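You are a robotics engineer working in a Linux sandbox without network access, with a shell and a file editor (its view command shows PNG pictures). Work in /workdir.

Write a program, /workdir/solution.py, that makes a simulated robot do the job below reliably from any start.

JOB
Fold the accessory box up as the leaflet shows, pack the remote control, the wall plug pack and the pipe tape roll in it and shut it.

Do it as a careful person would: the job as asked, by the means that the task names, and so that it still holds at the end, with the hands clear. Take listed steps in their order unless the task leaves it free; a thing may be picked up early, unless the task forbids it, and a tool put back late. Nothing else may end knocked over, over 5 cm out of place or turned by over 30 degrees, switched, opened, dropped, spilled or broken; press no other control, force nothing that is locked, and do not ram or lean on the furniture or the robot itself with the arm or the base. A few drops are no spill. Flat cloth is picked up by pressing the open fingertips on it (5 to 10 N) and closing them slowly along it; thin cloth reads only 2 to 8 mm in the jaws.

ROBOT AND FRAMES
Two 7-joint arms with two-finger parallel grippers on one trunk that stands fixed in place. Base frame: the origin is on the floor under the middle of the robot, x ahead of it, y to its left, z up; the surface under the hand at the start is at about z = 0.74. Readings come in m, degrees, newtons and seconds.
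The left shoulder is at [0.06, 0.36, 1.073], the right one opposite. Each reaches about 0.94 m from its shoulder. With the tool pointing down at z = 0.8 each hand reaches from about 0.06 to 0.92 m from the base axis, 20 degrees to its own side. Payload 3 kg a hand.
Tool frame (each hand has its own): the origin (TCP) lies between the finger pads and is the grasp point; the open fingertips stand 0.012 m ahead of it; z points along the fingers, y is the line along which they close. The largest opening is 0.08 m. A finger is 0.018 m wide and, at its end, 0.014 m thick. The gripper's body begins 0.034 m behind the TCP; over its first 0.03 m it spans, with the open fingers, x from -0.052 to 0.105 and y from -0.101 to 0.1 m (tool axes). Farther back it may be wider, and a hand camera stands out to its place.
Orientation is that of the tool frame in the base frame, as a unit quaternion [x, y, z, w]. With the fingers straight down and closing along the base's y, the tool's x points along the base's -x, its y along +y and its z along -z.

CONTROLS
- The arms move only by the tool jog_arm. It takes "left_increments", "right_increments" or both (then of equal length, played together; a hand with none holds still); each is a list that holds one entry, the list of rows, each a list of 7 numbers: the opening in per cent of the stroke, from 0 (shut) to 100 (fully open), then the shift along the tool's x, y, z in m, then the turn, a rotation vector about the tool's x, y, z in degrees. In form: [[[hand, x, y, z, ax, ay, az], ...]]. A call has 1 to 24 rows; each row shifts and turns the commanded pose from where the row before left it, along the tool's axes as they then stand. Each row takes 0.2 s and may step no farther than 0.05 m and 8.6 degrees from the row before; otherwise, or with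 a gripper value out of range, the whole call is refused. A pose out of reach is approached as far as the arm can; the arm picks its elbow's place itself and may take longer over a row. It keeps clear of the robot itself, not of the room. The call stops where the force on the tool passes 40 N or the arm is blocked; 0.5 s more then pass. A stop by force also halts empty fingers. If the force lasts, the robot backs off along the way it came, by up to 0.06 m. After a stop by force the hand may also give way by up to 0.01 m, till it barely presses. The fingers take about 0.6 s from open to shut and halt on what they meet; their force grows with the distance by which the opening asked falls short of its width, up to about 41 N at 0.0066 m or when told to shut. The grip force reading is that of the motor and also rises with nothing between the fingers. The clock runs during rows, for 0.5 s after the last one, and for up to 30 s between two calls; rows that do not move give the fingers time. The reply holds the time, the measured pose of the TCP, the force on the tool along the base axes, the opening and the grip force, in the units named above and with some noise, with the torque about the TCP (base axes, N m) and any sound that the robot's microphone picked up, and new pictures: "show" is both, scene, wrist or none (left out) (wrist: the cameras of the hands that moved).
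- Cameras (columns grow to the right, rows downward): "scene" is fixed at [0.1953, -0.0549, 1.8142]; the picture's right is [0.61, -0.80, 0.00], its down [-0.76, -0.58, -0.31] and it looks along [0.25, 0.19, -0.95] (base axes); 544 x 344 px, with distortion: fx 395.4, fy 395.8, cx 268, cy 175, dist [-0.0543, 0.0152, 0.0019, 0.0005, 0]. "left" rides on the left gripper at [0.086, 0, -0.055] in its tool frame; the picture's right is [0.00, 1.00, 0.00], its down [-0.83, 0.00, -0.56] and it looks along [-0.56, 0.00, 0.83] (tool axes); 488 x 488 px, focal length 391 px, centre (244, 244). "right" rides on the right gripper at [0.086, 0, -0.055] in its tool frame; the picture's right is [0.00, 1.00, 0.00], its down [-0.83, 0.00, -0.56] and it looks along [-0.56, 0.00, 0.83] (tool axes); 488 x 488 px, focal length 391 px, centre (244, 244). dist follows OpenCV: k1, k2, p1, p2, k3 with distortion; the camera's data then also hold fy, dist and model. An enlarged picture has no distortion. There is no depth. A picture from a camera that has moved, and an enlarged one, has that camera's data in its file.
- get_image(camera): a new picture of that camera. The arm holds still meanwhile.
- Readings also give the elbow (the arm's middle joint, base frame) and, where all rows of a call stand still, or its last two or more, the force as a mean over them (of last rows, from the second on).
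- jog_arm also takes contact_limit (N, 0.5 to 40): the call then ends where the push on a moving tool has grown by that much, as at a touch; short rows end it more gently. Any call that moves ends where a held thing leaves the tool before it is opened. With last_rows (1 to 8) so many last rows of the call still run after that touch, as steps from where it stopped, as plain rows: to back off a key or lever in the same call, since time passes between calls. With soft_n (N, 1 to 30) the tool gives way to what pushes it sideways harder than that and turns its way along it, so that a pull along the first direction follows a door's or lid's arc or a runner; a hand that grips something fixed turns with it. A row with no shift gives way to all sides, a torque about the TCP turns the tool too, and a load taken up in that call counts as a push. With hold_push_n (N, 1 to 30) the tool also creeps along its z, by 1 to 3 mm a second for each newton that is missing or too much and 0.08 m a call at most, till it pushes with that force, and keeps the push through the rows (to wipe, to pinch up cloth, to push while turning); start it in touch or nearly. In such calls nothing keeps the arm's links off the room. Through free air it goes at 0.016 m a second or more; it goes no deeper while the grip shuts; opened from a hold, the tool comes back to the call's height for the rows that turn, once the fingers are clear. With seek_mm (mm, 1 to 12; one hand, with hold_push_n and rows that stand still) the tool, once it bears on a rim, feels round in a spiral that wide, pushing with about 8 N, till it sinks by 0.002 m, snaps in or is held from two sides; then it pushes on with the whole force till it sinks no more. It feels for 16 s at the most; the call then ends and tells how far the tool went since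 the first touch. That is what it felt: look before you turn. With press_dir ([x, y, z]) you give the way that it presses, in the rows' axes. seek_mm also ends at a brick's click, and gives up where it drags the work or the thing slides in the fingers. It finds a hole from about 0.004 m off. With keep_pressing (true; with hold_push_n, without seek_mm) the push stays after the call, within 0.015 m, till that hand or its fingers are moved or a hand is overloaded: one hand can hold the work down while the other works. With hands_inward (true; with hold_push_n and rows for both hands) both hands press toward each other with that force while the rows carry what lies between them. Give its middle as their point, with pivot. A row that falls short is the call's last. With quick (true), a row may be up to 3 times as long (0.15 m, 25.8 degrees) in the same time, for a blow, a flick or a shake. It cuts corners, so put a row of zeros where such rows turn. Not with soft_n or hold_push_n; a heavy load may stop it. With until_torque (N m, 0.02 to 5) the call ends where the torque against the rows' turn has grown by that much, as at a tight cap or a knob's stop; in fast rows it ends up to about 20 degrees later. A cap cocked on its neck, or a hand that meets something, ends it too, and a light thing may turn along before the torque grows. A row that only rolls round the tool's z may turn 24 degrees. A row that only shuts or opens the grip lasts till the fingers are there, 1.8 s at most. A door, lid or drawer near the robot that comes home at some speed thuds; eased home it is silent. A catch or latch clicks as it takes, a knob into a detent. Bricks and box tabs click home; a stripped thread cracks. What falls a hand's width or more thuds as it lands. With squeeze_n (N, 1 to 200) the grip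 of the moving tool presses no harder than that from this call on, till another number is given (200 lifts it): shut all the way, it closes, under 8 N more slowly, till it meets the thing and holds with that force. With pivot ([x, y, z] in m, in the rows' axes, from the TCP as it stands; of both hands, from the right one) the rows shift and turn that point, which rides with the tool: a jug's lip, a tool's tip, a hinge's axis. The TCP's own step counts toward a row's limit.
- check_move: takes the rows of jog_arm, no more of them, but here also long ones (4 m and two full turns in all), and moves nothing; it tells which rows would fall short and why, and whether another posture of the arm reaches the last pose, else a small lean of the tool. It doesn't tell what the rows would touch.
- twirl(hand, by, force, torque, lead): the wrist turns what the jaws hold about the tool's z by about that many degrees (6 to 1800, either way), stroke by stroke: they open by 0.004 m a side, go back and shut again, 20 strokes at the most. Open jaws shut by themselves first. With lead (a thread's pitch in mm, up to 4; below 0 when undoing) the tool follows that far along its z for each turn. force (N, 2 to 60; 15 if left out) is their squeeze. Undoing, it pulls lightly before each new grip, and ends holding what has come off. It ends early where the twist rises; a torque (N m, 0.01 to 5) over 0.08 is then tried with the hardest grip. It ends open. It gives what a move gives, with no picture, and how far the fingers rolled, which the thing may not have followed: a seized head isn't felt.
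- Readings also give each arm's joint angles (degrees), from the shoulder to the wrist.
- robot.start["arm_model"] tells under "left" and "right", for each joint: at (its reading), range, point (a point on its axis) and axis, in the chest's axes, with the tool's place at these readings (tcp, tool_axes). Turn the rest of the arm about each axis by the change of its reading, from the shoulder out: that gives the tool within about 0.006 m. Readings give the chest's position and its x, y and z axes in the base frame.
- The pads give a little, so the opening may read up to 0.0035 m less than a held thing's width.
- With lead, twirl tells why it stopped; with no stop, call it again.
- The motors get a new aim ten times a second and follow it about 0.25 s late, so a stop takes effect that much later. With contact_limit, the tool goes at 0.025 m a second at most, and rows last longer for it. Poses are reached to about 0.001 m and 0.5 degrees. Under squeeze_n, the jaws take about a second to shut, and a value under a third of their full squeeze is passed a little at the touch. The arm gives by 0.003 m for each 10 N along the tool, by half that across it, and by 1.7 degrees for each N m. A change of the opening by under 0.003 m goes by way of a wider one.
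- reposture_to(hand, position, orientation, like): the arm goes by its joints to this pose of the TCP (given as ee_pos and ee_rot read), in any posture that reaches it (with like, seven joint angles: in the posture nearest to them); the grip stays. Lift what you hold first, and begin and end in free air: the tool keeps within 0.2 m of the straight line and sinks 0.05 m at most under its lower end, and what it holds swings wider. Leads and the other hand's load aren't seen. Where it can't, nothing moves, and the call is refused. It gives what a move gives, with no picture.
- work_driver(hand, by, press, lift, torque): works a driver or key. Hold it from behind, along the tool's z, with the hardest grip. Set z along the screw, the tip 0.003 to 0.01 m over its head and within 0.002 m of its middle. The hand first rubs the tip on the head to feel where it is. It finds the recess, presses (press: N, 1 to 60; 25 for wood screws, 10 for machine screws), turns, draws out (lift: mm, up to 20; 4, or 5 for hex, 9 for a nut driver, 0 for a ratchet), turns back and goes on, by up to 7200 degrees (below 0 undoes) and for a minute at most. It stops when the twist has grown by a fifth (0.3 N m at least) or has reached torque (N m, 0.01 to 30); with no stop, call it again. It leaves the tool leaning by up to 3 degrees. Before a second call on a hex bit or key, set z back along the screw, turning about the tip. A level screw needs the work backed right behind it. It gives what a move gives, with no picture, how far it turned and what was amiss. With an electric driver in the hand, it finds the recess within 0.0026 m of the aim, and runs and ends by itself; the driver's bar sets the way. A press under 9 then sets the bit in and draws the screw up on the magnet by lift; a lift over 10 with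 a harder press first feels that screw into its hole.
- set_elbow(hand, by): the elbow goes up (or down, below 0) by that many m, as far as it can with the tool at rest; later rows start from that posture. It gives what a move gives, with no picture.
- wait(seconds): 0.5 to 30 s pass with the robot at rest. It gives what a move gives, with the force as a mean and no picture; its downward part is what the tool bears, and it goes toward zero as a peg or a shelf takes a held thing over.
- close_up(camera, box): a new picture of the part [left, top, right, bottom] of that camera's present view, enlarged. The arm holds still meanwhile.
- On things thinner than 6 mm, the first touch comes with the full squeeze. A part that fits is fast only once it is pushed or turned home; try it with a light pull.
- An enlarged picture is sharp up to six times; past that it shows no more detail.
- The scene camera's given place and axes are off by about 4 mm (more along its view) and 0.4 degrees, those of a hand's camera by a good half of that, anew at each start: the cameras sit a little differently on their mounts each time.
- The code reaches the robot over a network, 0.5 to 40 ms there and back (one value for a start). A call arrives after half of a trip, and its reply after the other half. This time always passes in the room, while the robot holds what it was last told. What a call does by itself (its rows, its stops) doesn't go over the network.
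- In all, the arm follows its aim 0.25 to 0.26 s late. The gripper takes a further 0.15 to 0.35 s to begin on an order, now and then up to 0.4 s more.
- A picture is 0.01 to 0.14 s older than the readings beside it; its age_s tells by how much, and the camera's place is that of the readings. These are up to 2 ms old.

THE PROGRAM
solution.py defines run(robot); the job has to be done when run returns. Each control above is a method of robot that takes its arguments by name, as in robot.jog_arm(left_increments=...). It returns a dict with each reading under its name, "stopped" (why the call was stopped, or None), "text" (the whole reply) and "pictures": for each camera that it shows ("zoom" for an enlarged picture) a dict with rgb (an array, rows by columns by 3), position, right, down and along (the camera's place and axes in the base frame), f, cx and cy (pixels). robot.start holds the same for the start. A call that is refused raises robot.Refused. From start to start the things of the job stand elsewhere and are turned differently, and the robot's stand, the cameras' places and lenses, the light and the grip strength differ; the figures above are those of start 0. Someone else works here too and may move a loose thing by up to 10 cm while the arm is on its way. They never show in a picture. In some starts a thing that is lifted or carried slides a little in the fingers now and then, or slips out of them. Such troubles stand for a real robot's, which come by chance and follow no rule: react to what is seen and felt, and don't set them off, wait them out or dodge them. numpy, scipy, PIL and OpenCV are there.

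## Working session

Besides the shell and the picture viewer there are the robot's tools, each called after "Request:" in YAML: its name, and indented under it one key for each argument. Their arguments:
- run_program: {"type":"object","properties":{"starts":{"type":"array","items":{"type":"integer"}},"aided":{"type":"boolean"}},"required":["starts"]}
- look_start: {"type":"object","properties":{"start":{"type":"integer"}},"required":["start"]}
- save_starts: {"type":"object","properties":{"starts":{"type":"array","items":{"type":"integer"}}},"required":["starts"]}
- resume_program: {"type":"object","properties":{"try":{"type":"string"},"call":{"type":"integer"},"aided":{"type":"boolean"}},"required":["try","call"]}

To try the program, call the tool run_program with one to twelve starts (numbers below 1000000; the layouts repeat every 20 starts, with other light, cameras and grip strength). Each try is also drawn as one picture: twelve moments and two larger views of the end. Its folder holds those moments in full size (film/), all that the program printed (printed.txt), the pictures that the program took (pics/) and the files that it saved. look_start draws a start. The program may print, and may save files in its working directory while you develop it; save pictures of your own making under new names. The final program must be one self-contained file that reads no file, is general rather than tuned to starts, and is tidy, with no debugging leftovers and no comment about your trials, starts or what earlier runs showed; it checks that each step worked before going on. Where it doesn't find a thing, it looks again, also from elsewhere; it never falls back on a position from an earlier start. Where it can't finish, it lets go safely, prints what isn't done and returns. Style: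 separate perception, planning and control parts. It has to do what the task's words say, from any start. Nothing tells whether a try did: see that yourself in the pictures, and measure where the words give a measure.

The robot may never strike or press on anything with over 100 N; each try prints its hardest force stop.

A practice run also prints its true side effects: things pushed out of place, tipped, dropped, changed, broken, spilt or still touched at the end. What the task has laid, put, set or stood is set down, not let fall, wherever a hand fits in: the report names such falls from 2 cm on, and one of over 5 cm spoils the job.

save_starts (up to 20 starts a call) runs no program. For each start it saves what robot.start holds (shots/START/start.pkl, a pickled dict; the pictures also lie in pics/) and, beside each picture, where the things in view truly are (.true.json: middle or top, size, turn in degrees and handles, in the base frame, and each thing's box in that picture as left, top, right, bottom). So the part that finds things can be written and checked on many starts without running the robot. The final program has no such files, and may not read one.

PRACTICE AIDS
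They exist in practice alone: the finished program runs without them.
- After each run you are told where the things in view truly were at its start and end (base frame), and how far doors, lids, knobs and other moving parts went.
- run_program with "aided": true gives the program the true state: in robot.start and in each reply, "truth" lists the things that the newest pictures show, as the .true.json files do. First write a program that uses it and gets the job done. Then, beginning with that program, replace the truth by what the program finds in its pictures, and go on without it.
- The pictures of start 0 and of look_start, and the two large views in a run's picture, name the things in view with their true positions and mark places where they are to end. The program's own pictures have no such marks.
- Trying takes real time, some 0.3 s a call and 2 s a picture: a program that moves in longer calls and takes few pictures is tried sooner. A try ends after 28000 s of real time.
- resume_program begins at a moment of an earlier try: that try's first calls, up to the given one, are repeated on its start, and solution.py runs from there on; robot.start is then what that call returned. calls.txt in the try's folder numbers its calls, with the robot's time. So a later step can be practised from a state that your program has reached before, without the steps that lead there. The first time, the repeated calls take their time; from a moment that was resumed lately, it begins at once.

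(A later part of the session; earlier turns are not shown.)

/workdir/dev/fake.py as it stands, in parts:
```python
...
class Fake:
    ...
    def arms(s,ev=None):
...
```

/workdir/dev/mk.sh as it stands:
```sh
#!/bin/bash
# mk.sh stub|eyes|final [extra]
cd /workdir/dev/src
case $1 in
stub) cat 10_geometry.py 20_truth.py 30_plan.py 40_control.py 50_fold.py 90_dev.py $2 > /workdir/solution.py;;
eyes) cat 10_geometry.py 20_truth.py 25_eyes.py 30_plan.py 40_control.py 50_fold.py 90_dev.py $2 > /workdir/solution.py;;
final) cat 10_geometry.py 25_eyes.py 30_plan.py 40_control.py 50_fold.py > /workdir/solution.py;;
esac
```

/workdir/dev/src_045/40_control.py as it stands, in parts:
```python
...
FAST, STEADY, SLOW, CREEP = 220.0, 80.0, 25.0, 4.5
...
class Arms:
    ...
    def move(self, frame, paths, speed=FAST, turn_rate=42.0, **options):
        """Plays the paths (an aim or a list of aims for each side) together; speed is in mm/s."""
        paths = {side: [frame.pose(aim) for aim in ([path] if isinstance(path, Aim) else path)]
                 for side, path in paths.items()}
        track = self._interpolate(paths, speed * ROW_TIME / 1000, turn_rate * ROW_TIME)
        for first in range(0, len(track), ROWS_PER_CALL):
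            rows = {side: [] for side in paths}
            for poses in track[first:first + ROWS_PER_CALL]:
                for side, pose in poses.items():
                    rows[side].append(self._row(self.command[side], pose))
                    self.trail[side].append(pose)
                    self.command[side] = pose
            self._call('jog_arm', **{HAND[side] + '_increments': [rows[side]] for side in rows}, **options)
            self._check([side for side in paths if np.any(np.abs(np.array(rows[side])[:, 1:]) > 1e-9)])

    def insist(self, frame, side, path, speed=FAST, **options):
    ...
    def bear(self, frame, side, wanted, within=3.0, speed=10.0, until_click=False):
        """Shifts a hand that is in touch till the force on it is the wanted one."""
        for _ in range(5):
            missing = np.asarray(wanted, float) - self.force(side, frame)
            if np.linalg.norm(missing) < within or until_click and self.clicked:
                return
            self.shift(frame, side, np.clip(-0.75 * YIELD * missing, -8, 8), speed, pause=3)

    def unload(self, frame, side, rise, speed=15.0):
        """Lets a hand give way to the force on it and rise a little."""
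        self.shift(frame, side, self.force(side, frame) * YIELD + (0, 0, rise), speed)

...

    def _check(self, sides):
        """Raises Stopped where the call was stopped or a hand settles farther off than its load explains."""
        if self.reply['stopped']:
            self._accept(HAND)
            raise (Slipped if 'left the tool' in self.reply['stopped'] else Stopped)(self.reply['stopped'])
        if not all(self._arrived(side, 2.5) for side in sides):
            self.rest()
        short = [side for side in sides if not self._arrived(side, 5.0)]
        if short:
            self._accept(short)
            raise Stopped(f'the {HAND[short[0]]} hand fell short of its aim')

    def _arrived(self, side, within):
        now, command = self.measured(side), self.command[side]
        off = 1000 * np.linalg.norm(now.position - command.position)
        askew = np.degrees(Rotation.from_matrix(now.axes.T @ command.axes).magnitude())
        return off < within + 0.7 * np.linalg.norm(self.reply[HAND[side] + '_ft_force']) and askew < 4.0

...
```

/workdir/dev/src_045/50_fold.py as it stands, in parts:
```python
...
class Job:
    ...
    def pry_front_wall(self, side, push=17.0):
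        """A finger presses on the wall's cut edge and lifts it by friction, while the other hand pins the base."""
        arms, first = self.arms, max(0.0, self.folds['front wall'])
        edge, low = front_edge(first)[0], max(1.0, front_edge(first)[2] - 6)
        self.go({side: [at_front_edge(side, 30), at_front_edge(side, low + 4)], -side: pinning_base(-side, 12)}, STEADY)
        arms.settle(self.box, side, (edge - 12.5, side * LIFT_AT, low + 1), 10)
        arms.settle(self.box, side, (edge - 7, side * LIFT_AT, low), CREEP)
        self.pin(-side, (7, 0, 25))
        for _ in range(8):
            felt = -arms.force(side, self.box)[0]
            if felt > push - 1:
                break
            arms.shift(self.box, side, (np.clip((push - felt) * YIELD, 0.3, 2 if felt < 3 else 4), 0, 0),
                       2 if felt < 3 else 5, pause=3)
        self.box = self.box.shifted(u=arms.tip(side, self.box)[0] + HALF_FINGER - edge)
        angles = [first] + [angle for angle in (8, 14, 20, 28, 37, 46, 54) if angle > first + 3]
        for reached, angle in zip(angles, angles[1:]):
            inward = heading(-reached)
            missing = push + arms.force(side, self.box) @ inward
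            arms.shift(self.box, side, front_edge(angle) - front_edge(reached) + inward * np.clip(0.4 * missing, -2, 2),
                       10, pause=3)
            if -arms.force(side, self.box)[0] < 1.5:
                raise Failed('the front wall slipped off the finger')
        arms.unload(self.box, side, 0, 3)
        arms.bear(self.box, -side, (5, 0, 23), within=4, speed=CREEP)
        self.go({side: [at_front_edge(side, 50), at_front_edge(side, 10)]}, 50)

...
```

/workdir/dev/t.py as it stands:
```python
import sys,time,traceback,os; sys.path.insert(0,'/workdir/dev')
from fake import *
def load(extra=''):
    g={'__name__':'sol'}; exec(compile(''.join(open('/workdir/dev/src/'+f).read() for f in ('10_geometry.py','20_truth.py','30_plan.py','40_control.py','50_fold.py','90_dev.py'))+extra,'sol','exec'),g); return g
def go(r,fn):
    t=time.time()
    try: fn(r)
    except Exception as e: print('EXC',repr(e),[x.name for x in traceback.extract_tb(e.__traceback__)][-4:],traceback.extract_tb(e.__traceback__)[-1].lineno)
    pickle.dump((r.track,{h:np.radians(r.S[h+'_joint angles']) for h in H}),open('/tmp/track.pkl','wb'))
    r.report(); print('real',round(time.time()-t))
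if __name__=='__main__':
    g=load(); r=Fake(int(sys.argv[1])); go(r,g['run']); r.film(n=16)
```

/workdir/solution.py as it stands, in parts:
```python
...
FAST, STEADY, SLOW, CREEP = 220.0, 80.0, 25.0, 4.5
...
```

```bash
cd /workdir/runs; for d in 043_* 044_* 045_*; do echo "== $d"; grep -E 'pry_front_wall:(23|24|19)' $d/log.txt | tail -3 | sed -E 's/ q[-0-9,]+//g' | cut -c1-190; done
```

```text
== 043_start20
 61 126.3 pry_front_wall:19<raise_front_wall:15 fw=57 | l [46.0,-29.9,8.1] F[11,-1,23] o0.0 | r [-103.0,-29.9,54.4] F[-11,-6,11] o0.0
 62 129.4 pry_front_wall:23<raise_front_wall:15 box[0,0,1]y0 fw=27 | l [45.4,-29.8,8.2] F[9,-1,25] o0.0 | r [-105.2,-32.4,56.8] F[-1,0,1] o0.0
 63 131.0 pry_front_wall:24<raise_front_wall:15  | l [45.0,-29.7,8.2] F[6,1,22] o0.0
== 043_start25
 47 109.8 pry_front_wall:19<raise_front_wall:15 fw=55 | l [46.7,-29.6,8.3] F[11,0,23] o0.0 | r [-104.1,-30.3,53.5] F[-11,-3,9] o0.0
 48 112.7 pry_front_wall:23<raise_front_wall:15 fw=26 | l [46.4,-29.7,8.3] F[9,2,24] o0.0 | r [-105.2,-31.4,55.0] F[0,-1,1] o0.0
 49 114.2 pry_front_wall:24<raise_front_wall:15  | l [46.2,-29.6,8.3] F[7,1,23] o0.0
== 043_start26
 32  86.6 pry_front_wall:23<raise_front_wall:15 box[2,0,1]y0 fw=26 | l [47.0,-29.1,8.1] F[9,-3,24] o0.0 | r [-104.7,-31.1,54.5] F[0,0,0] o0.1
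 33  88.1 pry_front_wall:24<raise_front_wall:15  | l [46.9,-29.2,8.2] F[4,3,26] o0.0
 34  89.6 pry_front_wall:24<raise_front_wall:15  | l [46.9,-29.2,8.2] F[6,-1,23] o0.0
== 043_start28
 47 105.0 pry_front_wall:19<raise_front_wall:15 fw=56 | l [45.4,-29.8,7.9] F[10,-1,23] o0.0 | r [-103.2,-31.3,53.4] F[-12,-3,11] o0.1
 48 108.1 pry_front_wall:23<raise_front_wall:15 fw=26 | l [45.3,-29.8,7.9] F[9,0,24] o0.0 | r [-104.1,-32.2,55.6] F[0,0,-1] o0.1
 49 109.6 pry_front_wall:24<raise_front_wall:15 box[1,0,0]y0 | l [45.1,-29.7,7.9] F[5,1,23] o0.0
== 043_start32
 59 153.9 pry_front_wall:23<raise_front_wall:15 fw=26 | l [46.5,-29.4,8.2] F[10,0,25] o0.0 | r [-105.7,-30.7,54.5] F[0,0,1] o0.3
 60 155.5 pry_front_wall:24<raise_front_wall:15  | l [46.5,-29.3,8.2] F[5,3,26] o0.0
 61 157.0 pry_front_wall:24<raise_front_wall:15  | l [46.4,-29.3,8.2] F[7,-2,22] o0.0
== 043_start33
 50 111.1 pry_front_wall:19<raise_front_wall:15 fw=48 | l [-110.0,29.4,47.7] F[-16,3,12] o0.0 | r [47.2,29.4,8.4] F[12,2,22] o0.3
 51 113.2 pry_front_wall:19<raise_front_wall:15 fw=57 | l [-102.3,29.4,53.7] F[-12,3,10] o0.0 | r [47.2,29.4,8.5] F[12,2,21] o0.3
 52 116.1 pry_front_wall:23<raise_front_wall:15 box[2,0,1]y-0 fw=27 | l [-104.1,30.5,56.4] F[0,0,0] o0.0 | r [45.9,29.3,8.2] F[8,0,24] o0.3
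== 043_start34
 90 233.3 pry_front_wall:19<raise_front_wall:15 fw=48 | l [49.4,-29.5,8.6] F[12,-3,21] o0.0 | r [-109.8,-29.4,47.9] F[-12,-1,8] o0.3
 91 235.5 pry_front_wall:19<raise_front_wall:15 fw=57 | l [49.4,-29.5,8.6] F[12,-3,20] o0.0 | r [-102.1,-29.3,54.3] F[-11,1,9] o0.3
 92 238.2 pry_front_wall:23<raise_front_wall:15 box[1,0,1]y1 fw=27 | l [47.7,-28.9,8.2] F[8,-1,23] o0.0 | r [-104.3,-28.8,53.8] F[0,0,0] o0.3
== 043_start35
 33  83.4 pry_front_wall:19<raise_front_wall:15 fw=47 | l [-111.8,30.7,47.6] F[-13,3,8] o0.0 | r [46.5,30.1,8.6] F[11,0,21] o0.4
 34  85.5 pry_front_wall:19<raise_front_wall:15 fw=56 | l [-104.2,30.6,53.7] F[-12,2,11] o0.0 | r [46.5,30.1,8.6] F[11,0,21] o0.4
 35  88.7 pry_front_wall:23<raise_front_wall:15 fw=27 | l [-105.3,32.1,55.9] F[-1,0,0] o0.0 | r [45.8,30.1,8.5] F[9,0,23] o0.4
== 043_start37
 60 130.0 pry_front_wall:19<raise_front_wall:15 fw=58 | l [-100.8,30.3,55.3] F[-9,3,9] o0.2 | r [47.5,29.7,7.9] F[10,2,22] o0.0
 61 132.5 pry_front_wall:23<raise_front_wall:15 box[1,-2,1]y-0 fw=28 | l [-100.7,31.3,55.7] F[0,1,0] o0.2 | r [47.2,29.6,8.0] F[10,2,23] o0.0
 62 134.0 pry_front_wall:24<raise_front_wall:15  | r [47.1,29.6,8.0] F[6,0,24] o0.0
== 043_start38
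 59 124.0 pry_front_wall:19<raise_front_wall:15 box[2,0,1]y-0 fw=46 | l [-111.0,30.1,47.0] F[-15,4,9] o0.1 | r [48.9,30.7,8.2] F[11,0,21] o0.0
 60 126.1 pry_front_wall:19<raise_front_wall:15 fw=56 | l [-102.4,29.9,54.0] F[-12,2,11] o0.1 | r [48.8,30.7,8.2] F[11,0,21] o0.0
 61 129.0 pry_front_wall:23<raise_front_wall:15 box[1,1,1]y-0 fw=26 | l [-104.5,30.7,56.6] F[-1,0,0] o0.1 | r [47.5,30.6,8.1] F[8,1,23] o0.0
== 044_start41
 32  82.2 pry_front_wall:19<raise_front_wall:15 fw=48 | l [47.4,-30.2,8.1] F[10,-2,23] o0.1 | r [-111.5,-30.3,47.3] F[-13,-1,8] o0.0
 33  84.3 pry_front_wall:19<raise_front_wall:15 fw=56 | l [47.4,-30.2,8.1] F[10,-2,24] o0.1 | r [-103.8,-30.1,53.4] F[-12,-3,11] o0.0
 34  87.4 pry_front_wall:23<raise_front_wall:15 fw=27 | l [47.1,-30.2,8.2] F[8,-1,24] o0.1 | r [-105.0,-31.6,55.6] F[-1,-1,-1] o0.0
== 044_start42
 45 102.1 pry_front_wall:19<raise_front_wall:15 fw=47 | l [48.7,-28.9,8.2] F[10,0,23] o0.1 | r [-109.7,-30.7,47.5] F[-16,2,11] o0.2
 46 104.3 pry_front_wall:19<raise_front_wall:15 fw=56 | l [48.7,-28.9,8.2] F[10,1,24] o0.1 | r [-102.2,-30.7,53.6] F[-9,-3,6] o0.2
 47 106.6 pry_front_wall:23<raise_front_wall:15 box[3,-1,1]y0 fw=26 | l [48.4,-28.8,8.2] F[9,0,24] o0.1 | r [-103.9,-32.3,55.2] F[0,0,0] o0.2
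== 044_start43
 33  84.7 pry_front_wall:19<raise_front_wall:15 fw=47 | l [-111.5,29.7,47.5] F[-14,2,8] o0.1 | r [46.8,29.7,8.4] F[11,1,22] o0.0
 34  86.8 pry_front_wall:19<raise_front_wall:15 fw=56 | l [-103.8,29.6,53.7] F[-12,2,11] o0.1 | r [46.8,29.7,8.4] F[11,1,22] o0.0
 35  89.9 pry_front_wall:23<raise_front_wall:15 box[1,0,1]y-1 fw=27 | l [-106.0,31.3,56.4] F[0,0,0] o0.1 | r [46.3,29.8,8.2] F[9,-1,23] o0.0
== 044_start45
 45 106.6 pry_front_wall:19<raise_front_wall:15 fw=47 | l [47.5,-29.9,8.2] F[10,-1,22] o0.1 | r [-110.9,-30.5,47.2] F[-15,-1,9] o0.0
 46 108.7 pry_front_wall:19<raise_front_wall:15 fw=56 | l [47.5,-29.9,8.2] F[10,-1,22] o0.1 | r [-103.1,-30.6,53.6] F[-11,-2,10] o0.0
 47 111.6 pry_front_wall:23<raise_front_wall:15 fw=27 | l [47.2,-30.0,8.2] F[8,0,24] o0.1 | r [-103.8,-31.6,56.4] F[-1,0,0] o0.0
== 044_start47
 59 123.2 pry_front_wall:19<raise_front_wall:15 fw=48 | l [-110.8,29.8,48.0] F[-13,3,8] o0.0 | r [46.4,29.5,8.3] F[10,1,22] o0.1
 60 125.3 pry_front_wall:19<raise_front_wall:15 fw=57 | l [-103.0,29.6,54.1] F[-12,4,12] o0.0 | r [46.4,29.5,8.3] F[10,1,22] o0.1
 61 128.5 pry_front_wall:23<raise_front_wall:15 fw=28 | l [-103.6,31.1,54.9] F[0,0,1] o0.0 | r [46.0,29.4,8.2] F[9,1,23] o0.1
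== 044_start50
 31  81.3 pry_front_wall:19<raise_front_wall:15 box[3,0,1]y1 fw=47 | l [47.8,-29.5,8.1] F[11,-1,21] o0.0 | r [-109.7,-30.7,47.4] F[-12,-1,7] o0.0
 32  83.4 pry_front_wall:19<raise_front_wall:15 fw=56 | l [47.8,-29.4,8.1] F[11,-1,21] o0.0 | r [-102.3,-30.3,53.5] F[-12,-3,12] o0.0
 33  86.7 pry_front_wall:23<raise_front_wall:15 box[2,0,1]y1 fw=26 | l [46.6,-29.0,8.0] F[8,1,23] o0.0 | r [-103.8,-30.3,56.4] F[-1,1,-1] o0.0
== 044_start53
 44 100.6 pry_front_wall:19<raise_front_wall:15 fw=56 | l [-102.5,28.3,54.0] F[-10,0,8] o0.1 | r [48.2,30.3,8.3] F[9,1,22] o0.2
 45 103.1 pry_front_wall:23<raise_front_wall:15 fw=27 | l [-104.9,28.7,54.2] F[0,-1,0] o0.1 | r [48.1,30.2,8.2] F[9,1,21] o0.2
 46 104.7 pry_front_wall:24<raise_front_wall:15  | r [48.0,30.2,8.2] F[6,0,26] o0.2
== 044_start55
 33  86.8 pry_front_wall:19<raise_front_wall:15 fw=48 | l [-111.1,30.8,48.0] F[-14,3,9] o0.0 | r [45.8,30.3,8.1] F[10,1,21] o0.0
 34  89.0 pry_front_wall:19<raise_front_wall:15 fw=57 | l [-103.3,30.7,54.0] F[-12,3,11] o0.0 | r [45.8,30.3,8.1] F[10,1,22] o0.0
 35  92.1 pry_front_wall:23<raise_front_wall:15 fw=27 | l [-104.4,32.3,55.8] F[0,0,-2] o0.0 | r [45.4,30.2,8.1] F[8,1,23] o0.0
== 044_start58
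 60 122.6 pry_front_wall:19<raise_front_wall:15 fw=46 | l [-110.9,29.8,46.9] F[-13,3,9] o0.1 | r [46.9,30.4,8.1] F[11,1,22] o0.0
 61 124.7 pry_front_wall:19<raise_front_wall:15 fw=56 | l [-103.2,29.7,53.4] F[-11,2,10] o0.1 | r [46.8,30.4,8.1] F[11,1,21] o0.0
 62 127.6 pry_front_wall:23<raise_front_wall:15 fw=26 | l [-104.7,31.4,56.2] F[0,0,-1] o0.1 | r [46.0,30.2,8.2] F[9,0,23] o0.0
== 044_start59
 30  86.8 pry_front_wall:19<raise_front_wall:15 fw=48 | l [-110.1,29.2,48.3] F[-14,4,10] o0.0 | r [45.8,30.5,8.0] F[11,1,20] o0.0
 31  89.0 pry_front_wall:19<raise_front_wall:15 fw=57 | l [-102.4,29.2,54.2] F[-12,4,12] o0.0 | r [45.8,30.5,8.0] F[11,1,21] o0.0
 32  92.1 pry_front_wall:23<raise_front_wall:15 box[1,0,0]y-0 fw=28 | l [-102.3,30.7,54.7] F[0,0,0] o0.0 | r [44.7,30.1,8.1] F[9,0,22] o0.0
== 045_start33
 49 106.9 pry_front_wall:19<raise_front_wall:15 fw=47 | l [-110.0,28.7,47.7] F[-15,2,10] o0.0 | r [48.2,29.8,8.3] F[13,2,21] o0.0
 50 109.0 pry_front_wall:19<raise_front_wall:15 fw=56 | l [-102.3,28.5,53.5] F[-11,3,10] o0.0 | r [48.2,29.8,8.3] F[12,2,21] o0.0
 51 111.2 pry_front_wall:23<raise_front_wall:15 box[3,1,1]y-1 fw=26 | l [-102.6,29.5,54.4] F[0,1,1] o0.0 | r [48.0,29.6,8.8] F[-1,0,0] o7.4 STOPPED stopped in row 9 (right hand): the force o
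== 045_start42
 46 101.5 pry_front_wall:19<raise_front_wall:15 fw=46 | l [47.9,-29.0,8.4] F[11,-1,21] o0.0 | r [-110.9,-30.7,47.3] F[-13,-3,8] o0.0
 47 103.6 pry_front_wall:19<raise_front_wall:15 box[3,0,1]y0 fw=56 | l [47.9,-28.9,8.4] F[11,-1,21] o0.0 | r [-101.8,-30.9,54.3] F[-13,2,13] o0.0
 48 105.5 pry_front_wall:23<raise_front_wall:15 box[-1,2,1]y0 fw=27 | l [47.8,-28.9,8.9] F[0,-1,0] o13.9 | r [-101.4,-30.1,54.3] F[1,0,0] o0.0 STOPPED stopped in row 8 (left hand): the force
== 045_start55
 33  82.9 pry_front_wall:19<raise_front_wall:15 fw=48 | l [-110.8,30.1,48.1] F[-14,4,9] o0.0 | r [45.8,30.3,8.3] F[11,1,21] o0.0
 34  85.0 pry_front_wall:19<raise_front_wall:15 fw=56 | l [-103.6,30.3,53.8] F[-11,3,11] o0.0 | r [45.8,30.3,8.3] F[11,1,22] o0.0
 35  88.0 pry_front_wall:23<raise_front_wall:15 fw=27 | l [-103.9,32.1,56.3] F[-1,-1,0] o0.0 | r [45.3,30.2,8.2] F[9,0,23] o0.0
```

```bash
cd /workdir/runs; python - <<'E'
import re,glob,numpy as np
for d in sorted(glob.glob('04[345]_*')):
    errs=[]
    for l in open(d+'/log.txt'):
        m=re.search(r'(release:5|grip_upright_wall:2|go_to_lookout:3|grip_upright_wall:1)<',l)
        if not m: continue
        for h,t in re.findall(r'\| ([lr]) \[([-0-9.,]+)\] F',l):
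            t=np.array(eval(t)); t[1]=abs(t[1])
            k=m.group(1)
            cands={'release:5':[(-100,170,130)],'grip_upright_wall:2':[(-61.5,48,85),(-61.5,70,85)],'go_to_lookout:3':[(10,230,320)],'grip_upright_wall:1':[(-95,170,150)]}[k]
            e=min(np.linalg.norm(t-c) for c in cands)
            if e<12 and float(l.split()[1])>200: errs.append((k,h,round(e,1),l.split()[1]))
    out={}
    for k,h,e,t in errs: out.setdefault(k[:9]+k[-1],[]).append(e)
    print(d,{k:(float(np.median(v).round(1)),float(max(v))) for k,v in out.items()})
E
```

```text
043_start20 {'go_to_loo3': (0.8, 10.9), 'grip_upri1': (0.4, 0.8), 'grip_upri2': (1.4, 1.9)}
043_start25 {'grip_upri1': (0.6, 0.9), 'grip_upri2': (2.2, 2.6), 'go_to_loo3': (0.6, 5.1)}
043_start26 {'go_to_loo3': (0.6, 4.5), 'grip_upri1': (0.4, 0.7), 'grip_upri2': (2.6, 3.9)}
043_start28 {'go_to_loo3': (0.6, 4.1), 'grip_upri1': (0.5, 0.7), 'grip_upri2': (2.5, 2.6)}
043_start32 {'go_to_loo3': (9.9, 10.6), 'grip_upri1': (0.6, 0.8), 'grip_upri2': (1.0, 1.6)}
043_start33 {'go_to_loo3': (0.5, 0.6)}
043_start34 {'go_to_loo3': (0.7, 8.0), 'grip_upri1': (0.5, 0.9), 'grip_upri2': (2.7, 5.3)}
043_start35 {'grip_upri1': (0.4, 0.6), 'grip_upri2': (1.8, 3.1), 'go_to_loo3': (0.8, 11.9)}
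043_start37 {'go_to_loo3': (0.6, 5.9), 'grip_upri1': (0.4, 0.8), 'grip_upri2': (2.3, 2.6)}
043_start38 {'go_to_loo3': (0.7, 5.0), 'grip_upri1': (0.4, 0.8), 'grip_upri2': (1.9, 4.0)}
044_start41 {'go_to_loo3': (0.6, 5.9), 'grip_upri1': (0.4, 0.8), 'grip_upri2': (0.8, 1.4), 'release:55': (1.2, 1.4)}
044_start42 {'go_to_loo3': (1.6, 2.9), 'grip_upri1': (0.6, 0.7), 'grip_upri2': (3.3, 4.1), 'release:55': (2.8, 4.7)}
044_start43 {'go_to_loo3': (0.7, 4.7), 'grip_upri1': (0.4, 0.7), 'grip_upri2': (1.1, 1.2), 'release:55': (1.4, 2.4)}
044_start45 {'go_to_loo3': (0.8, 5.4), 'grip_upri1': (0.5, 1.2), 'grip_upri2': (1.5, 2.0), 'release:55': (1.9, 3.0)}
044_start47 {'go_to_loo3': (0.6, 8.7), 'grip_upri1': (0.5, 0.8), 'grip_upri2': (0.8, 1.2), 'release:55': (1.6, 1.8)}
044_start50 {'go_to_loo3': (0.9, 8.2), 'grip_upri1': (0.6, 0.8), 'grip_upri2': (1.4, 2.2), 'release:55': (2.1, 2.8)}
044_start53 {'grip_upri1': (0.2, 0.3), 'grip_upri2': (1.9, 3.2), 'release:55': (2.3, 3.1), 'go_to_loo3': (0.9, 10.2)}
044_start55 {}
044_start58 {'go_to_loo3': (0.8, 11.2), 'grip_upri1': (0.6, 0.9), 'grip_upri2': (1.8, 2.9), 'release:55': (2.4, 2.7)}
044_start59 {'release:55': (1.7, 2.7), 'go_to_loo3': (7.4, 8.1), 'grip_upri1': (0.6, 0.8), 'grip_upri2': (1.6, 2.6)}
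045_start33 {'go_to_loo3': (0.7, 4.3), 'grip_upri1': (0.4, 0.6), 'grip_upri2': (3.0, 4.0), 'release:55': (2.5, 4.8)}
045_start42 {'go_to_loo3': (0.5, 7.0), 'grip_upri1': (0.5, 0.8), 'grip_upri2': (1.4, 5.8), 'release:55': (2.9, 6.5)}
045_start55 {'go_to_loo3': (0.7, 11.0), 'grip_upri1': (0.6, 0.7), 'grip_upri2': (0.9, 1.7), 'release:55': (1.0, 2.0)}
```

```bash
cd /workdir/dev; python - <<'E'
p='src/50_fold.py'; s=open(p).read()
old="""        arms.unload(self.box, side, 0, 3)
        arms.bear(self.box, -side, (5, 0, 23), within=4, speed=CREEP)
"""
new="""        arms.bear(self.box, -side, (5, 0, 23), speed=CREEP)
        arms.unload(self.box, side, 0, 3)
"""
assert old in s
s=s.replace(old,new); open(p,'w').write(s)
p='src/40_control.py'; s=open(p).read()
s=s.replace("""            self._check([side for side in paths if np.any(np.abs(np.array(rows[side])[:, 1:]) > 1e-9)])
""","""            self._check([side for side in paths if np.any(np.abs(np.array(rows[side])[:, 1:]) > 1e-9)], speed)
""")
s=s.replace("""    def _check(self, sides):
        \"\"\"Raises Stopped where the call was stopped or a hand settles farther off than its load explains.\"\"\"""","""    def _check(self, sides, speed=0.0):
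        \"\"\"Raises Stopped where the call was stopped or a hand settles farther off than its load and speed explain.\"\"\"""")
s=s.replace("self._arrived(side, 5.0)]","self._arrived(side, 5 + speed / 50)]")
open(p,'w').write(s)
E
awk 'length>120' src/*.py | grep -v dev_ | head; ls /workdir/runs | head -20; ls /workdir/runs/002*/pics /workdir/runs/001*/pics /workdir/pics 2>/dev/null | head -60
```

```text
    return {x['name'].replace('accessory box ', '').replace('tuck flap', 'tuck').replace('lid wing', 'wing'): x for x in t}
_init, _take, _pictures, _attempt, _run, _look, _item = Job.__init__, Arms._call, Arms.pictures, Job.attempt, run, Job.look, Eyes.find_item
            state[short(k)] = str(np.round((frame if np.abs(frame.to_local(v['centre'])).max() < 150 else ROOM).to_local(v['centre'])).astype(int).tolist()).replace(' ', '') + f"y{v['yaw']:.0f}" + (f"t{v['tilt']}" if v.get('tilt') else '')
        if np.linalg.norm(now.position - before[s].position) > 0.0004 or abs(now.opening - before[s].opening) > 1 or np.linalg.norm(self.force(s, frame)) > 4:
            text += f" | {HAND[s][0]} {np.round(self.tip(s, frame), 1).tolist()} F{np.round(self.force(s, frame)).astype(int).tolist()} o{self.width(s):.1f}".replace(', ', ',')
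                     'holder': job.holder, 'models': self.models, 'spots': {k: (v.origin, v.yaw) for k, v in job.spots.items()}},
            f"{''.join(w[0] for w in k.split())} {self.folds[k]:.0f}/" + (f"{T[k]['now']:.0f}" if k in T else '?') for k in expected)
002_start1
003_start1
004_start1
005_start1
006_start1
007_start1
008_start1
009_start1
010_start1
011_start1
012_start1
013_start1
014_start1
015_start1
016_start1
017_start1
018_start1
019_start1
020_start1
021_start1
/workdir/pics:
m.png
m1.png
m2.png
rect.png
rect_clean.png

/workdir/runs/002_start1/pics:
000_left.json
000_left.png
000_right.json
000_right.png
000_scene.json
000_scene.png
003_scene.json
003_scene.png
004_zoom.json
004_zoom.png
005_zoom.json
005_zoom.png
006_zoom.json
006_zoom.png
007_zoom.json
007_zoom.png
008_zoom.json
008_zoom.png
009_zoom.json
009_zoom.png
010_zoom.json
010_zoom.png
011_zoom.json
011_zoom.png
012_zoom.json
012_zoom.png
```

```bash
cd /workdir/runs/002_start1/pics; python - <<'E'
from PIL import Image
import glob
fs=sorted(glob.glob('*zoom.png'))
ims=[Image.open(f) for f in fs]
print([(f,i.size) for f,i in zip(fs,ims)])
W=400
m=Image.new('RGB',(W*3,W*3))
for k,i in enumerate(ims[:9]):
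    j=i.copy(); j.thumbnail((W,W)); m.paste(j,((k%3)*W,(k//3)*W))
m.save('/workdir/pics/m.png')
E
```

```text
[('004_zoom.png', (544, 346)), ('005_zoom.png', (544, 346)), ('006_zoom.png', (544, 346)), ('007_zoom.png', (544, 346)), ('008_zoom.png', (544, 346)), ('009_zoom.png', (544, 346)), ('010_zoom.png', (544, 346)), ('011_zoom.png', (544, 346)), ('012_zoom.png', (544, 346))]
```

View /workdir/pics/m.png

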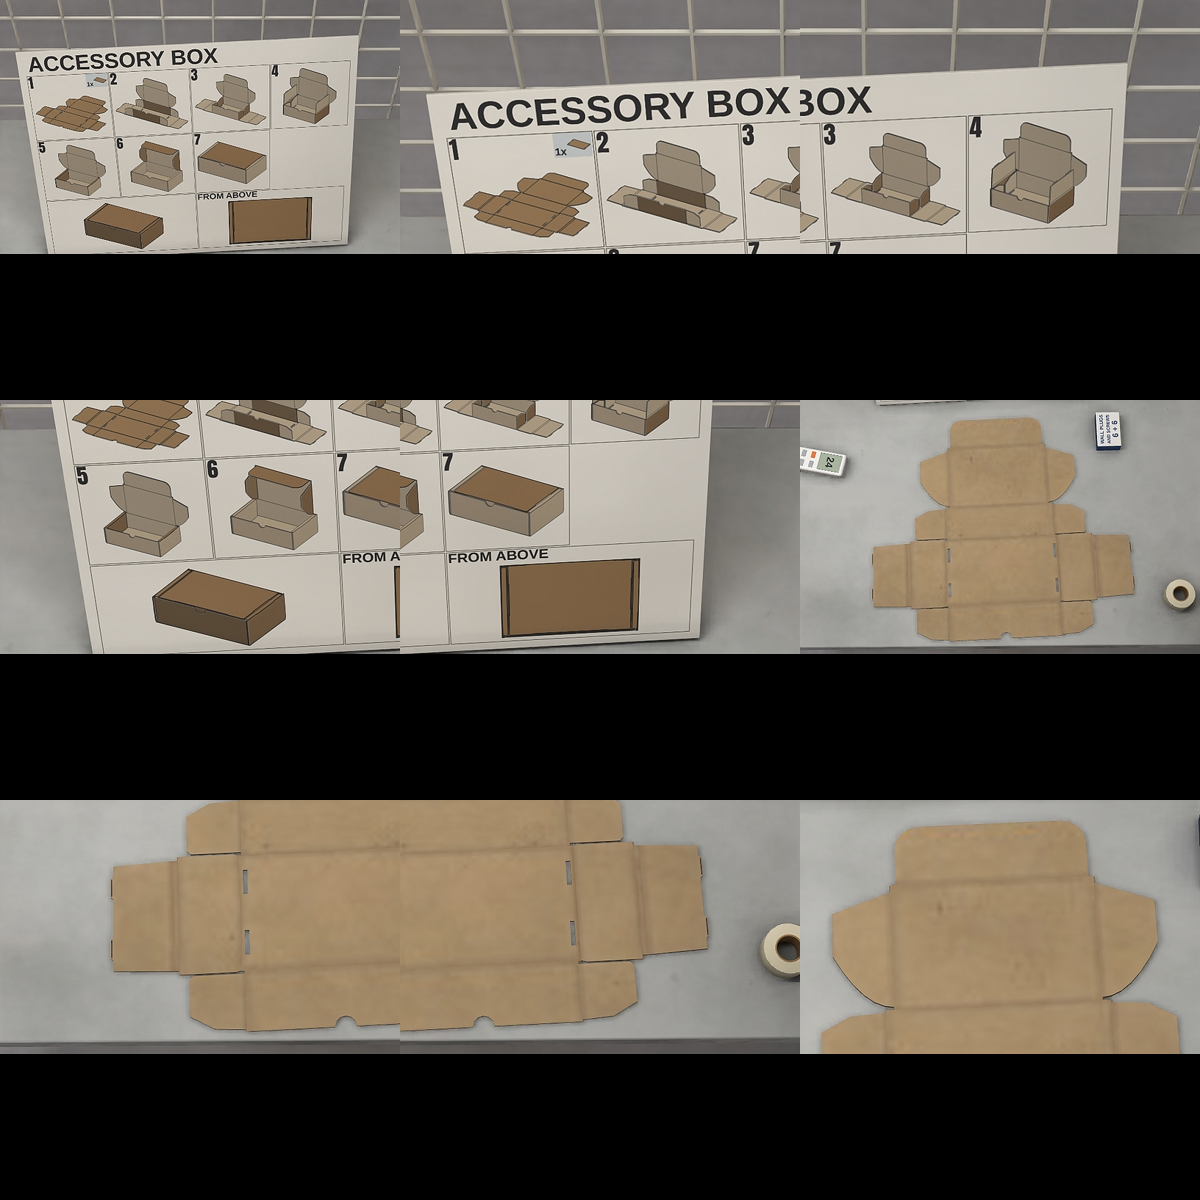

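```bash
cd /workdir/dev
python t.py 3 > /tmp/f3.txt 2>&1; grep -E '!!!|shut\.|Gave|EXC' /tmp/f3.txt | cut -c1-200; rm -rf src_046; cp -r src src_046; ./mk.sh eyes; python -c "import ast;ast.parse(open('/workdir/solution.py').read())"
```

```text
The box is folded, packed and shut.
```

Request:
run_program:
  starts: [60,61,62,63,64,65,66,67,68,69,70,71]

```text
start 60: the program ran to its end; ended at 746 s after 361 calls; force stops 0; side effects: none; picture: runs/046_start60/film.png
truly, at the start (base frame, m): accessory box middle [0.394, 0.073, 0.741], turned -88.0 degrees; remote control middle [0.367, 0.462, 0.749], turned 127.0 degrees; accessory box inside top [0.398, 0.074, 0.743], turned -88.0 degrees; wall plug pack middle [0.417, -0.291, 0.751], turned 64.0 degrees; pipe tape roll middle [0.547, -0.165, 0.752], turned 112.0 degrees; accessory box right inner wall middle [0.402, -0.131, 0.741], turned to 0.0 degrees (shut 90.0, open 0.0); accessory box left lid wing middle [0.574, 0.196, 0.741], turned to 0.0 degrees (shut 90.0, open 0.0); accessory box right wall top middle [0.4, -0.096, 0.741], turned to 0.0 degrees (shut 90.0, open 0.0); accessory box left back ear middle [0.48, 0.204, 0.741], turned to 0.0 degrees (shut 90.0, open 0.0); accessory box right back ear middle [0.49, -0.05, 0.741], turned to 0.0 degrees (shut 90.0, open 0.0); accessory box right outer wall middle [0.399, -0.061, 0.741], turned to 0.0 degrees (shut 90.0, open 0.0); accessory box left inner wall middle [0.385, 0.277, 0.741], turned to 0.0 degrees (shut 90.0, open 0.0); accessory box right lid wing middle [0.584, -0.034, 0.741], turned to 0.0 degrees (shut 90.0, open 0.0); accessory box left wall top middle [0.387, 0.243, 0.741], turned to 0.0 degrees (shut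 90.0, open 0.0); accessory box left outer wall middle [0.388, 0.208, 0.741], turned to 0.0 degrees (shut 90.0, open 0.0); accessory box right front ear middle [0.307, -0.058, 0.741], turned to -0.0 degrees (shut 90.0, open 0.0)
truly, at the end (base frame, m): accessory box left wall top middle [0.456, 0.103, 0.805], turned to 80.4 degrees (shut 90.0, open 0.0); accessory box right wall top middle [0.47, -0.096, 0.805], turned to 81.5 degrees (shut 90.0, open 0.0); accessory box left outer wall middle [0.456, 0.107, 0.773], turned to 89.6 degrees (shut 90.0, open 0.0); accessory box left lid wing middle [0.46, 0.092, 0.779], turned to 97.4 degrees (shut 90.0, open 0.0); accessory box left inner wall middle [0.457, 0.1, 0.775], turned to 98.9 degrees (shut 90.0, open 0.0); accessory box right outer wall middle [0.471, -0.1, 0.773], turned to 89.6 degrees (shut 90.0, open 0.0); accessory box right lid wing middle [0.473, -0.086, 0.779], turned to 94.7 degrees (shut 90.0, open 0.0); accessory box right front ear middle [0.433, -0.099, 0.775], turned to 89.9 degrees (shut 90.0, open 0.0); accessory box right inner wall middle [0.47, -0.093, 0.774], turned to 97.7 degrees (shut 90.0, open 0.0); accessory box left front ear middle [0.419, 0.101, 0.775], turned to 89.8 degrees (shut 90.0, open 0.0); accessory box lid middle [0.466, 0.004, 0.802], turned to 93.4 degrees (shut 90.0, open 0.0); accessory box back wall middle [0.525, 0.008, 0.773], turned to 88.8 degrees (shut 90.0, open 0.0); accessory box tuck flap middle [0.406, -0.001, 0.772], turned to 85.8 degrees (shut 90.0, open 0.0); accessory box front wall middle [0.399, -0.001, 0.773], turned to 83.6 degrees (shut 90.0, open 0.0)
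truly, parts that move: accessory box right inner wall turns from 90 (shut) to 0 (open) degrees: 0 at the start, 0 to 106.3 on the way, 97.7 at the end; accessory box left lid wing turns from 90 (shut) to 0 (open) degrees: 0 at the start, -0.1 to 172 on the way, 97.4 at the end; accessory box right wall top turns from 90 (shut) to 0 (open) degrees: 0 at the start, 0 to 81.5 on the way, 81.5 at the end; accessory box left back ear turns from 90 (shut) to 0 (open) degrees: 0 at the start, 0 to 158 on the way, 89.5 at the end; accessory box right back ear turns from 90 (shut) to 0 (open) degrees: 0 at the start, -3.8 to 160.1 on the way, 89.5 at the end; accessory box right outer wall turns from 90 (shut) to 0 (open) degrees: 0 at the start, -2.7 to 90.5 on the way, 89.6 at the end; accessory box left inner wall turns from 90 (shut) to 0 (open) degrees: 0 at the start, 0 to 105.5 on the way, 98.9 at the end; accessory box right lid wing turns from 90 (shut) to 0 (open) degrees: 0 at the start, 0 to 172 on the way, 94.7 at the end
The box is folded, packed and shut.

start 61: the program ran to its end; ended at 828 s after 397 calls; force stops 1, the hardest at 40 N; side effects: none; picture: runs/046_start61/film.png
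truly, at the start (base frame, m): accessory box middle [0.458, -0.015, 0.741], turned -87.0 degrees; remote control middle [0.672, 0.346, 0.749], turned 169.0 degrees; accessory box inside top [0.462, -0.015, 0.743], turned -87.0 degrees; wall plug pack middle [0.729, -0.217, 0.751], turned 1.0 degrees; pipe tape roll middle [0.408, -0.331, 0.752], turned 105.0 degrees; accessory box right inner wall middle [0.467, -0.219, 0.741], turned to 0.0 degrees (shut 90.0, open 0.0); accessory box right wall top middle [0.466, -0.185, 0.741], turned to 0.0 degrees (shut 90.0, open 0.0); accessory box right back ear middle [0.556, -0.138, 0.741], turned to 0.0 degrees (shut 90.0, open 0.0); accessory box left back ear middle [0.544, 0.116, 0.741], turned to 0.0 degrees (shut 90.0, open 0.0); accessory box left lid wing middle [0.638, 0.108, 0.741], turned to 0.0 degrees (shut 90.0, open 0.0); accessory box right outer wall middle [0.464, -0.15, 0.741], turned to 0.0 degrees (shut 90.0, open 0.0); accessory box right lid wing middle [0.649, -0.122, 0.741], turned to 0.0 degrees (shut 90.0, open 0.0); accessory box left inner wall middle [0.449, 0.189, 0.741], turned to 0.0 degrees (shut 90.0, open 0.0); accessory box left wall top middle [0.451, 0.155, 0.741], turned to 0.0 degrees (shut 90.0, open 0.0); accessory box left outer wall middle [0.452, 0.12, 0.741], turned to 0.0 degrees (shut 90.0, open 0.0); accessory box right front ear middle [0.372, -0.146, 0.741], turned to -0.0 degrees (shut 90.0, open 0.0)
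truly, at the end (base frame, m): accessory box left wall top middle [0.452, 0.104, 0.805], turned to 80.2 degrees (shut 90.0, open 0.0); accessory box right wall top middle [0.472, -0.096, 0.805], turned to 81.4 degrees (shut 90.0, open 0.0); accessory box left outer wall middle [0.452, 0.107, 0.773], turned to 89.6 degrees (shut 90.0, open 0.0); accessory box left lid wing middle [0.459, 0.093, 0.779], turned to 97.4 degrees (shut 90.0, open 0.0); accessory box left inner wall middle [0.453, 0.1, 0.775], turned to 99.1 degrees (shut 90.0, open 0.0); accessory box right outer wall middle [0.472, -0.099, 0.773], turned to 89.6 degrees (shut 90.0, open 0.0); accessory box right front ear middle [0.434, -0.099, 0.775], turned to 89.8 degrees (shut 90.0, open 0.0); accessory box right lid wing middle [0.476, -0.084, 0.779], turned to 96.5 degrees (shut 90.0, open 0.0); accessory box right inner wall middle [0.471, -0.092, 0.775], turned to 97.8 degrees (shut 90.0, open 0.0); accessory box left front ear middle [0.415, 0.1, 0.775], turned to 89.6 degrees (shut 90.0, open 0.0); accessory box lid middle [0.467, 0.005, 0.802], turned to 95.5 degrees (shut 90.0, open 0.0); accessory box back wall middle [0.525, 0.01, 0.773], turned to 86.7 degrees (shut 90.0, open 0.0); accessory box tuck flap middle [0.406, -0.001, 0.772], turned to 83.5 degrees (shut 90.0, open 0.0); accessory box front wall middle [0.397, -0.002, 0.773], turned to 83.7 degrees (shut 90.0, open 0.0)
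truly, parts that move: accessory box right inner wall turns from 90 (shut) to 0 (open) degrees: 0 at the start, 0 to 110 on the way, 97.8 at the end; accessory box right wall top turns from 90 (shut) to 0 (open) degrees: 0 at the start, 0 to 81.5 on the way, 81.4 at the end; accessory box right back ear turns from 90 (shut) to 0 (open) degrees: 0 at the start, -4 to 157.5 on the way, 89.5 at the end; accessory box left back ear turns from 90 (shut) to 0 (open) degrees: 0 at the start, 0 to 159.1 on the way, 89.5 at the end; accessory box left lid wing turns from 90 (shut) to 0 (open) degrees: 0 at the start, -0.4 to 172 on the way, 97.4 at the end; accessory box right outer wall turns from 90 (shut) to 0 (open) degrees: 0 at the start, -2.5 to 90.4 on the way, 89.6 at the end; accessory box right lid wing turns from 90 (shut) to 0 (open) degrees: 0 at the start, 0 to 172 on the way, 96.5 at the end; accessory box left inner wall turns from 90 (shut) to 0 (open) degrees: 0 at the start, 0 to 110.3 on the way, 99.1 at the end
!!! FAIL 31 ['raise_front_wall', 'pry_front_wall'] stopped in row 4 (left hand): the force on the tool passed its limit at 40 N (the readings are from 
The box is folded, packed and shut.

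start 62: the program ran to its end; ended at 729 s after 346 calls; force stops 0; side effects: none; picture: runs/046_start62/film.png
truly, at the start (base frame, m): accessory box middle [0.386, 0.0, 0.741], turned -62.0 degrees; remote control middle [0.53, 0.352, 0.749], turned -32.0 degrees; accessory box inside top [0.39, 0.002, 0.743], turned -62.0 degrees; wall plug pack middle [0.491, -0.41, 0.751], turned -62.0 degrees; pipe tape roll middle [0.603, -0.213, 0.752], turned -113.0 degrees; accessory box tuck flap middle [0.627, 0.127, 0.741], turned to -0.0 degrees (shut 90.0, open 0.0); accessory box left lid wing middle [0.496, 0.189, 0.741], turned to 0.0 degrees (shut 90.0, open 0.0); accessory box lid middle [0.549, 0.086, 0.741], turned to -0.0 degrees (shut 90.0, open 0.0); leaflet middle [0.793, 0.022, 0.873], turned -93.0 degrees; accessory box left back ear middle [0.408, 0.155, 0.741], turned to 0.0 degrees (shut 90.0, open 0.0); accessory box back wall middle [0.469, 0.043, 0.741], turned to -0.0 degrees (shut 90.0, open 0.0); accessory box right inner wall middle [0.482, -0.181, 0.741], turned to 0.0 degrees (shut 90.0, open 0.0); accessory box right lid wing middle [0.604, -0.016, 0.741], turned to 0.0 degrees (shut 90.0, open 0.0); accessory box right wall top middle [0.466, -0.15, 0.741], turned to 0.0 degrees (shut 90.0, open 0.0); accessory box right back ear middle [0.527, -0.07, 0.741], turned to 0.0 degrees (shut 90.0, open 0.0); accessory box right outer wall middle [0.449, -0.119, 0.741], turned to 0.0 degrees (shut 90.0, open 0.0)
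truly, at the end (base frame, m): accessory box left wall top middle [0.456, 0.104, 0.805], turned to 80.1 degrees (shut 90.0, open 0.0); accessory box right wall top middle [0.472, -0.095, 0.805], turned to 81.4 degrees (shut 90.0, open 0.0); accessory box left outer wall middle [0.455, 0.108, 0.773], turned to 89.6 degrees (shut 90.0, open 0.0); accessory box left lid wing middle [0.46, 0.093, 0.779], turned to 97.4 degrees (shut 90.0, open 0.0); accessory box left inner wall middle [0.456, 0.101, 0.775], turned to 99.2 degrees (shut 90.0, open 0.0); accessory box right outer wall middle [0.472, -0.099, 0.773], turned to 89.6 degrees (shut 90.0, open 0.0); accessory box right lid wing middle [0.474, -0.084, 0.779], turned to 96.8 degrees (shut 90.0, open 0.0); accessory box right front ear middle [0.434, -0.098, 0.775], turned to 89.9 degrees (shut 90.0, open 0.0); accessory box right inner wall middle [0.472, -0.092, 0.775], turned to 97.8 degrees (shut 90.0, open 0.0); accessory box left front ear middle [0.418, 0.101, 0.775], turned to 89.9 degrees (shut 90.0, open 0.0); accessory box lid middle [0.467, 0.005, 0.802], turned to 93.4 degrees (shut 90.0, open 0.0); accessory box back wall middle [0.526, 0.009, 0.773], turned to 88.8 degrees (shut 90.0, open 0.0); accessory box tuck flap middle [0.406, 0.0, 0.772], turned to 85.8 degrees (shut 90.0, open 0.0); accessory box front wall middle [0.399, -0.001, 0.773], turned to 83.6 degrees (shut 90.0, open 0.0)
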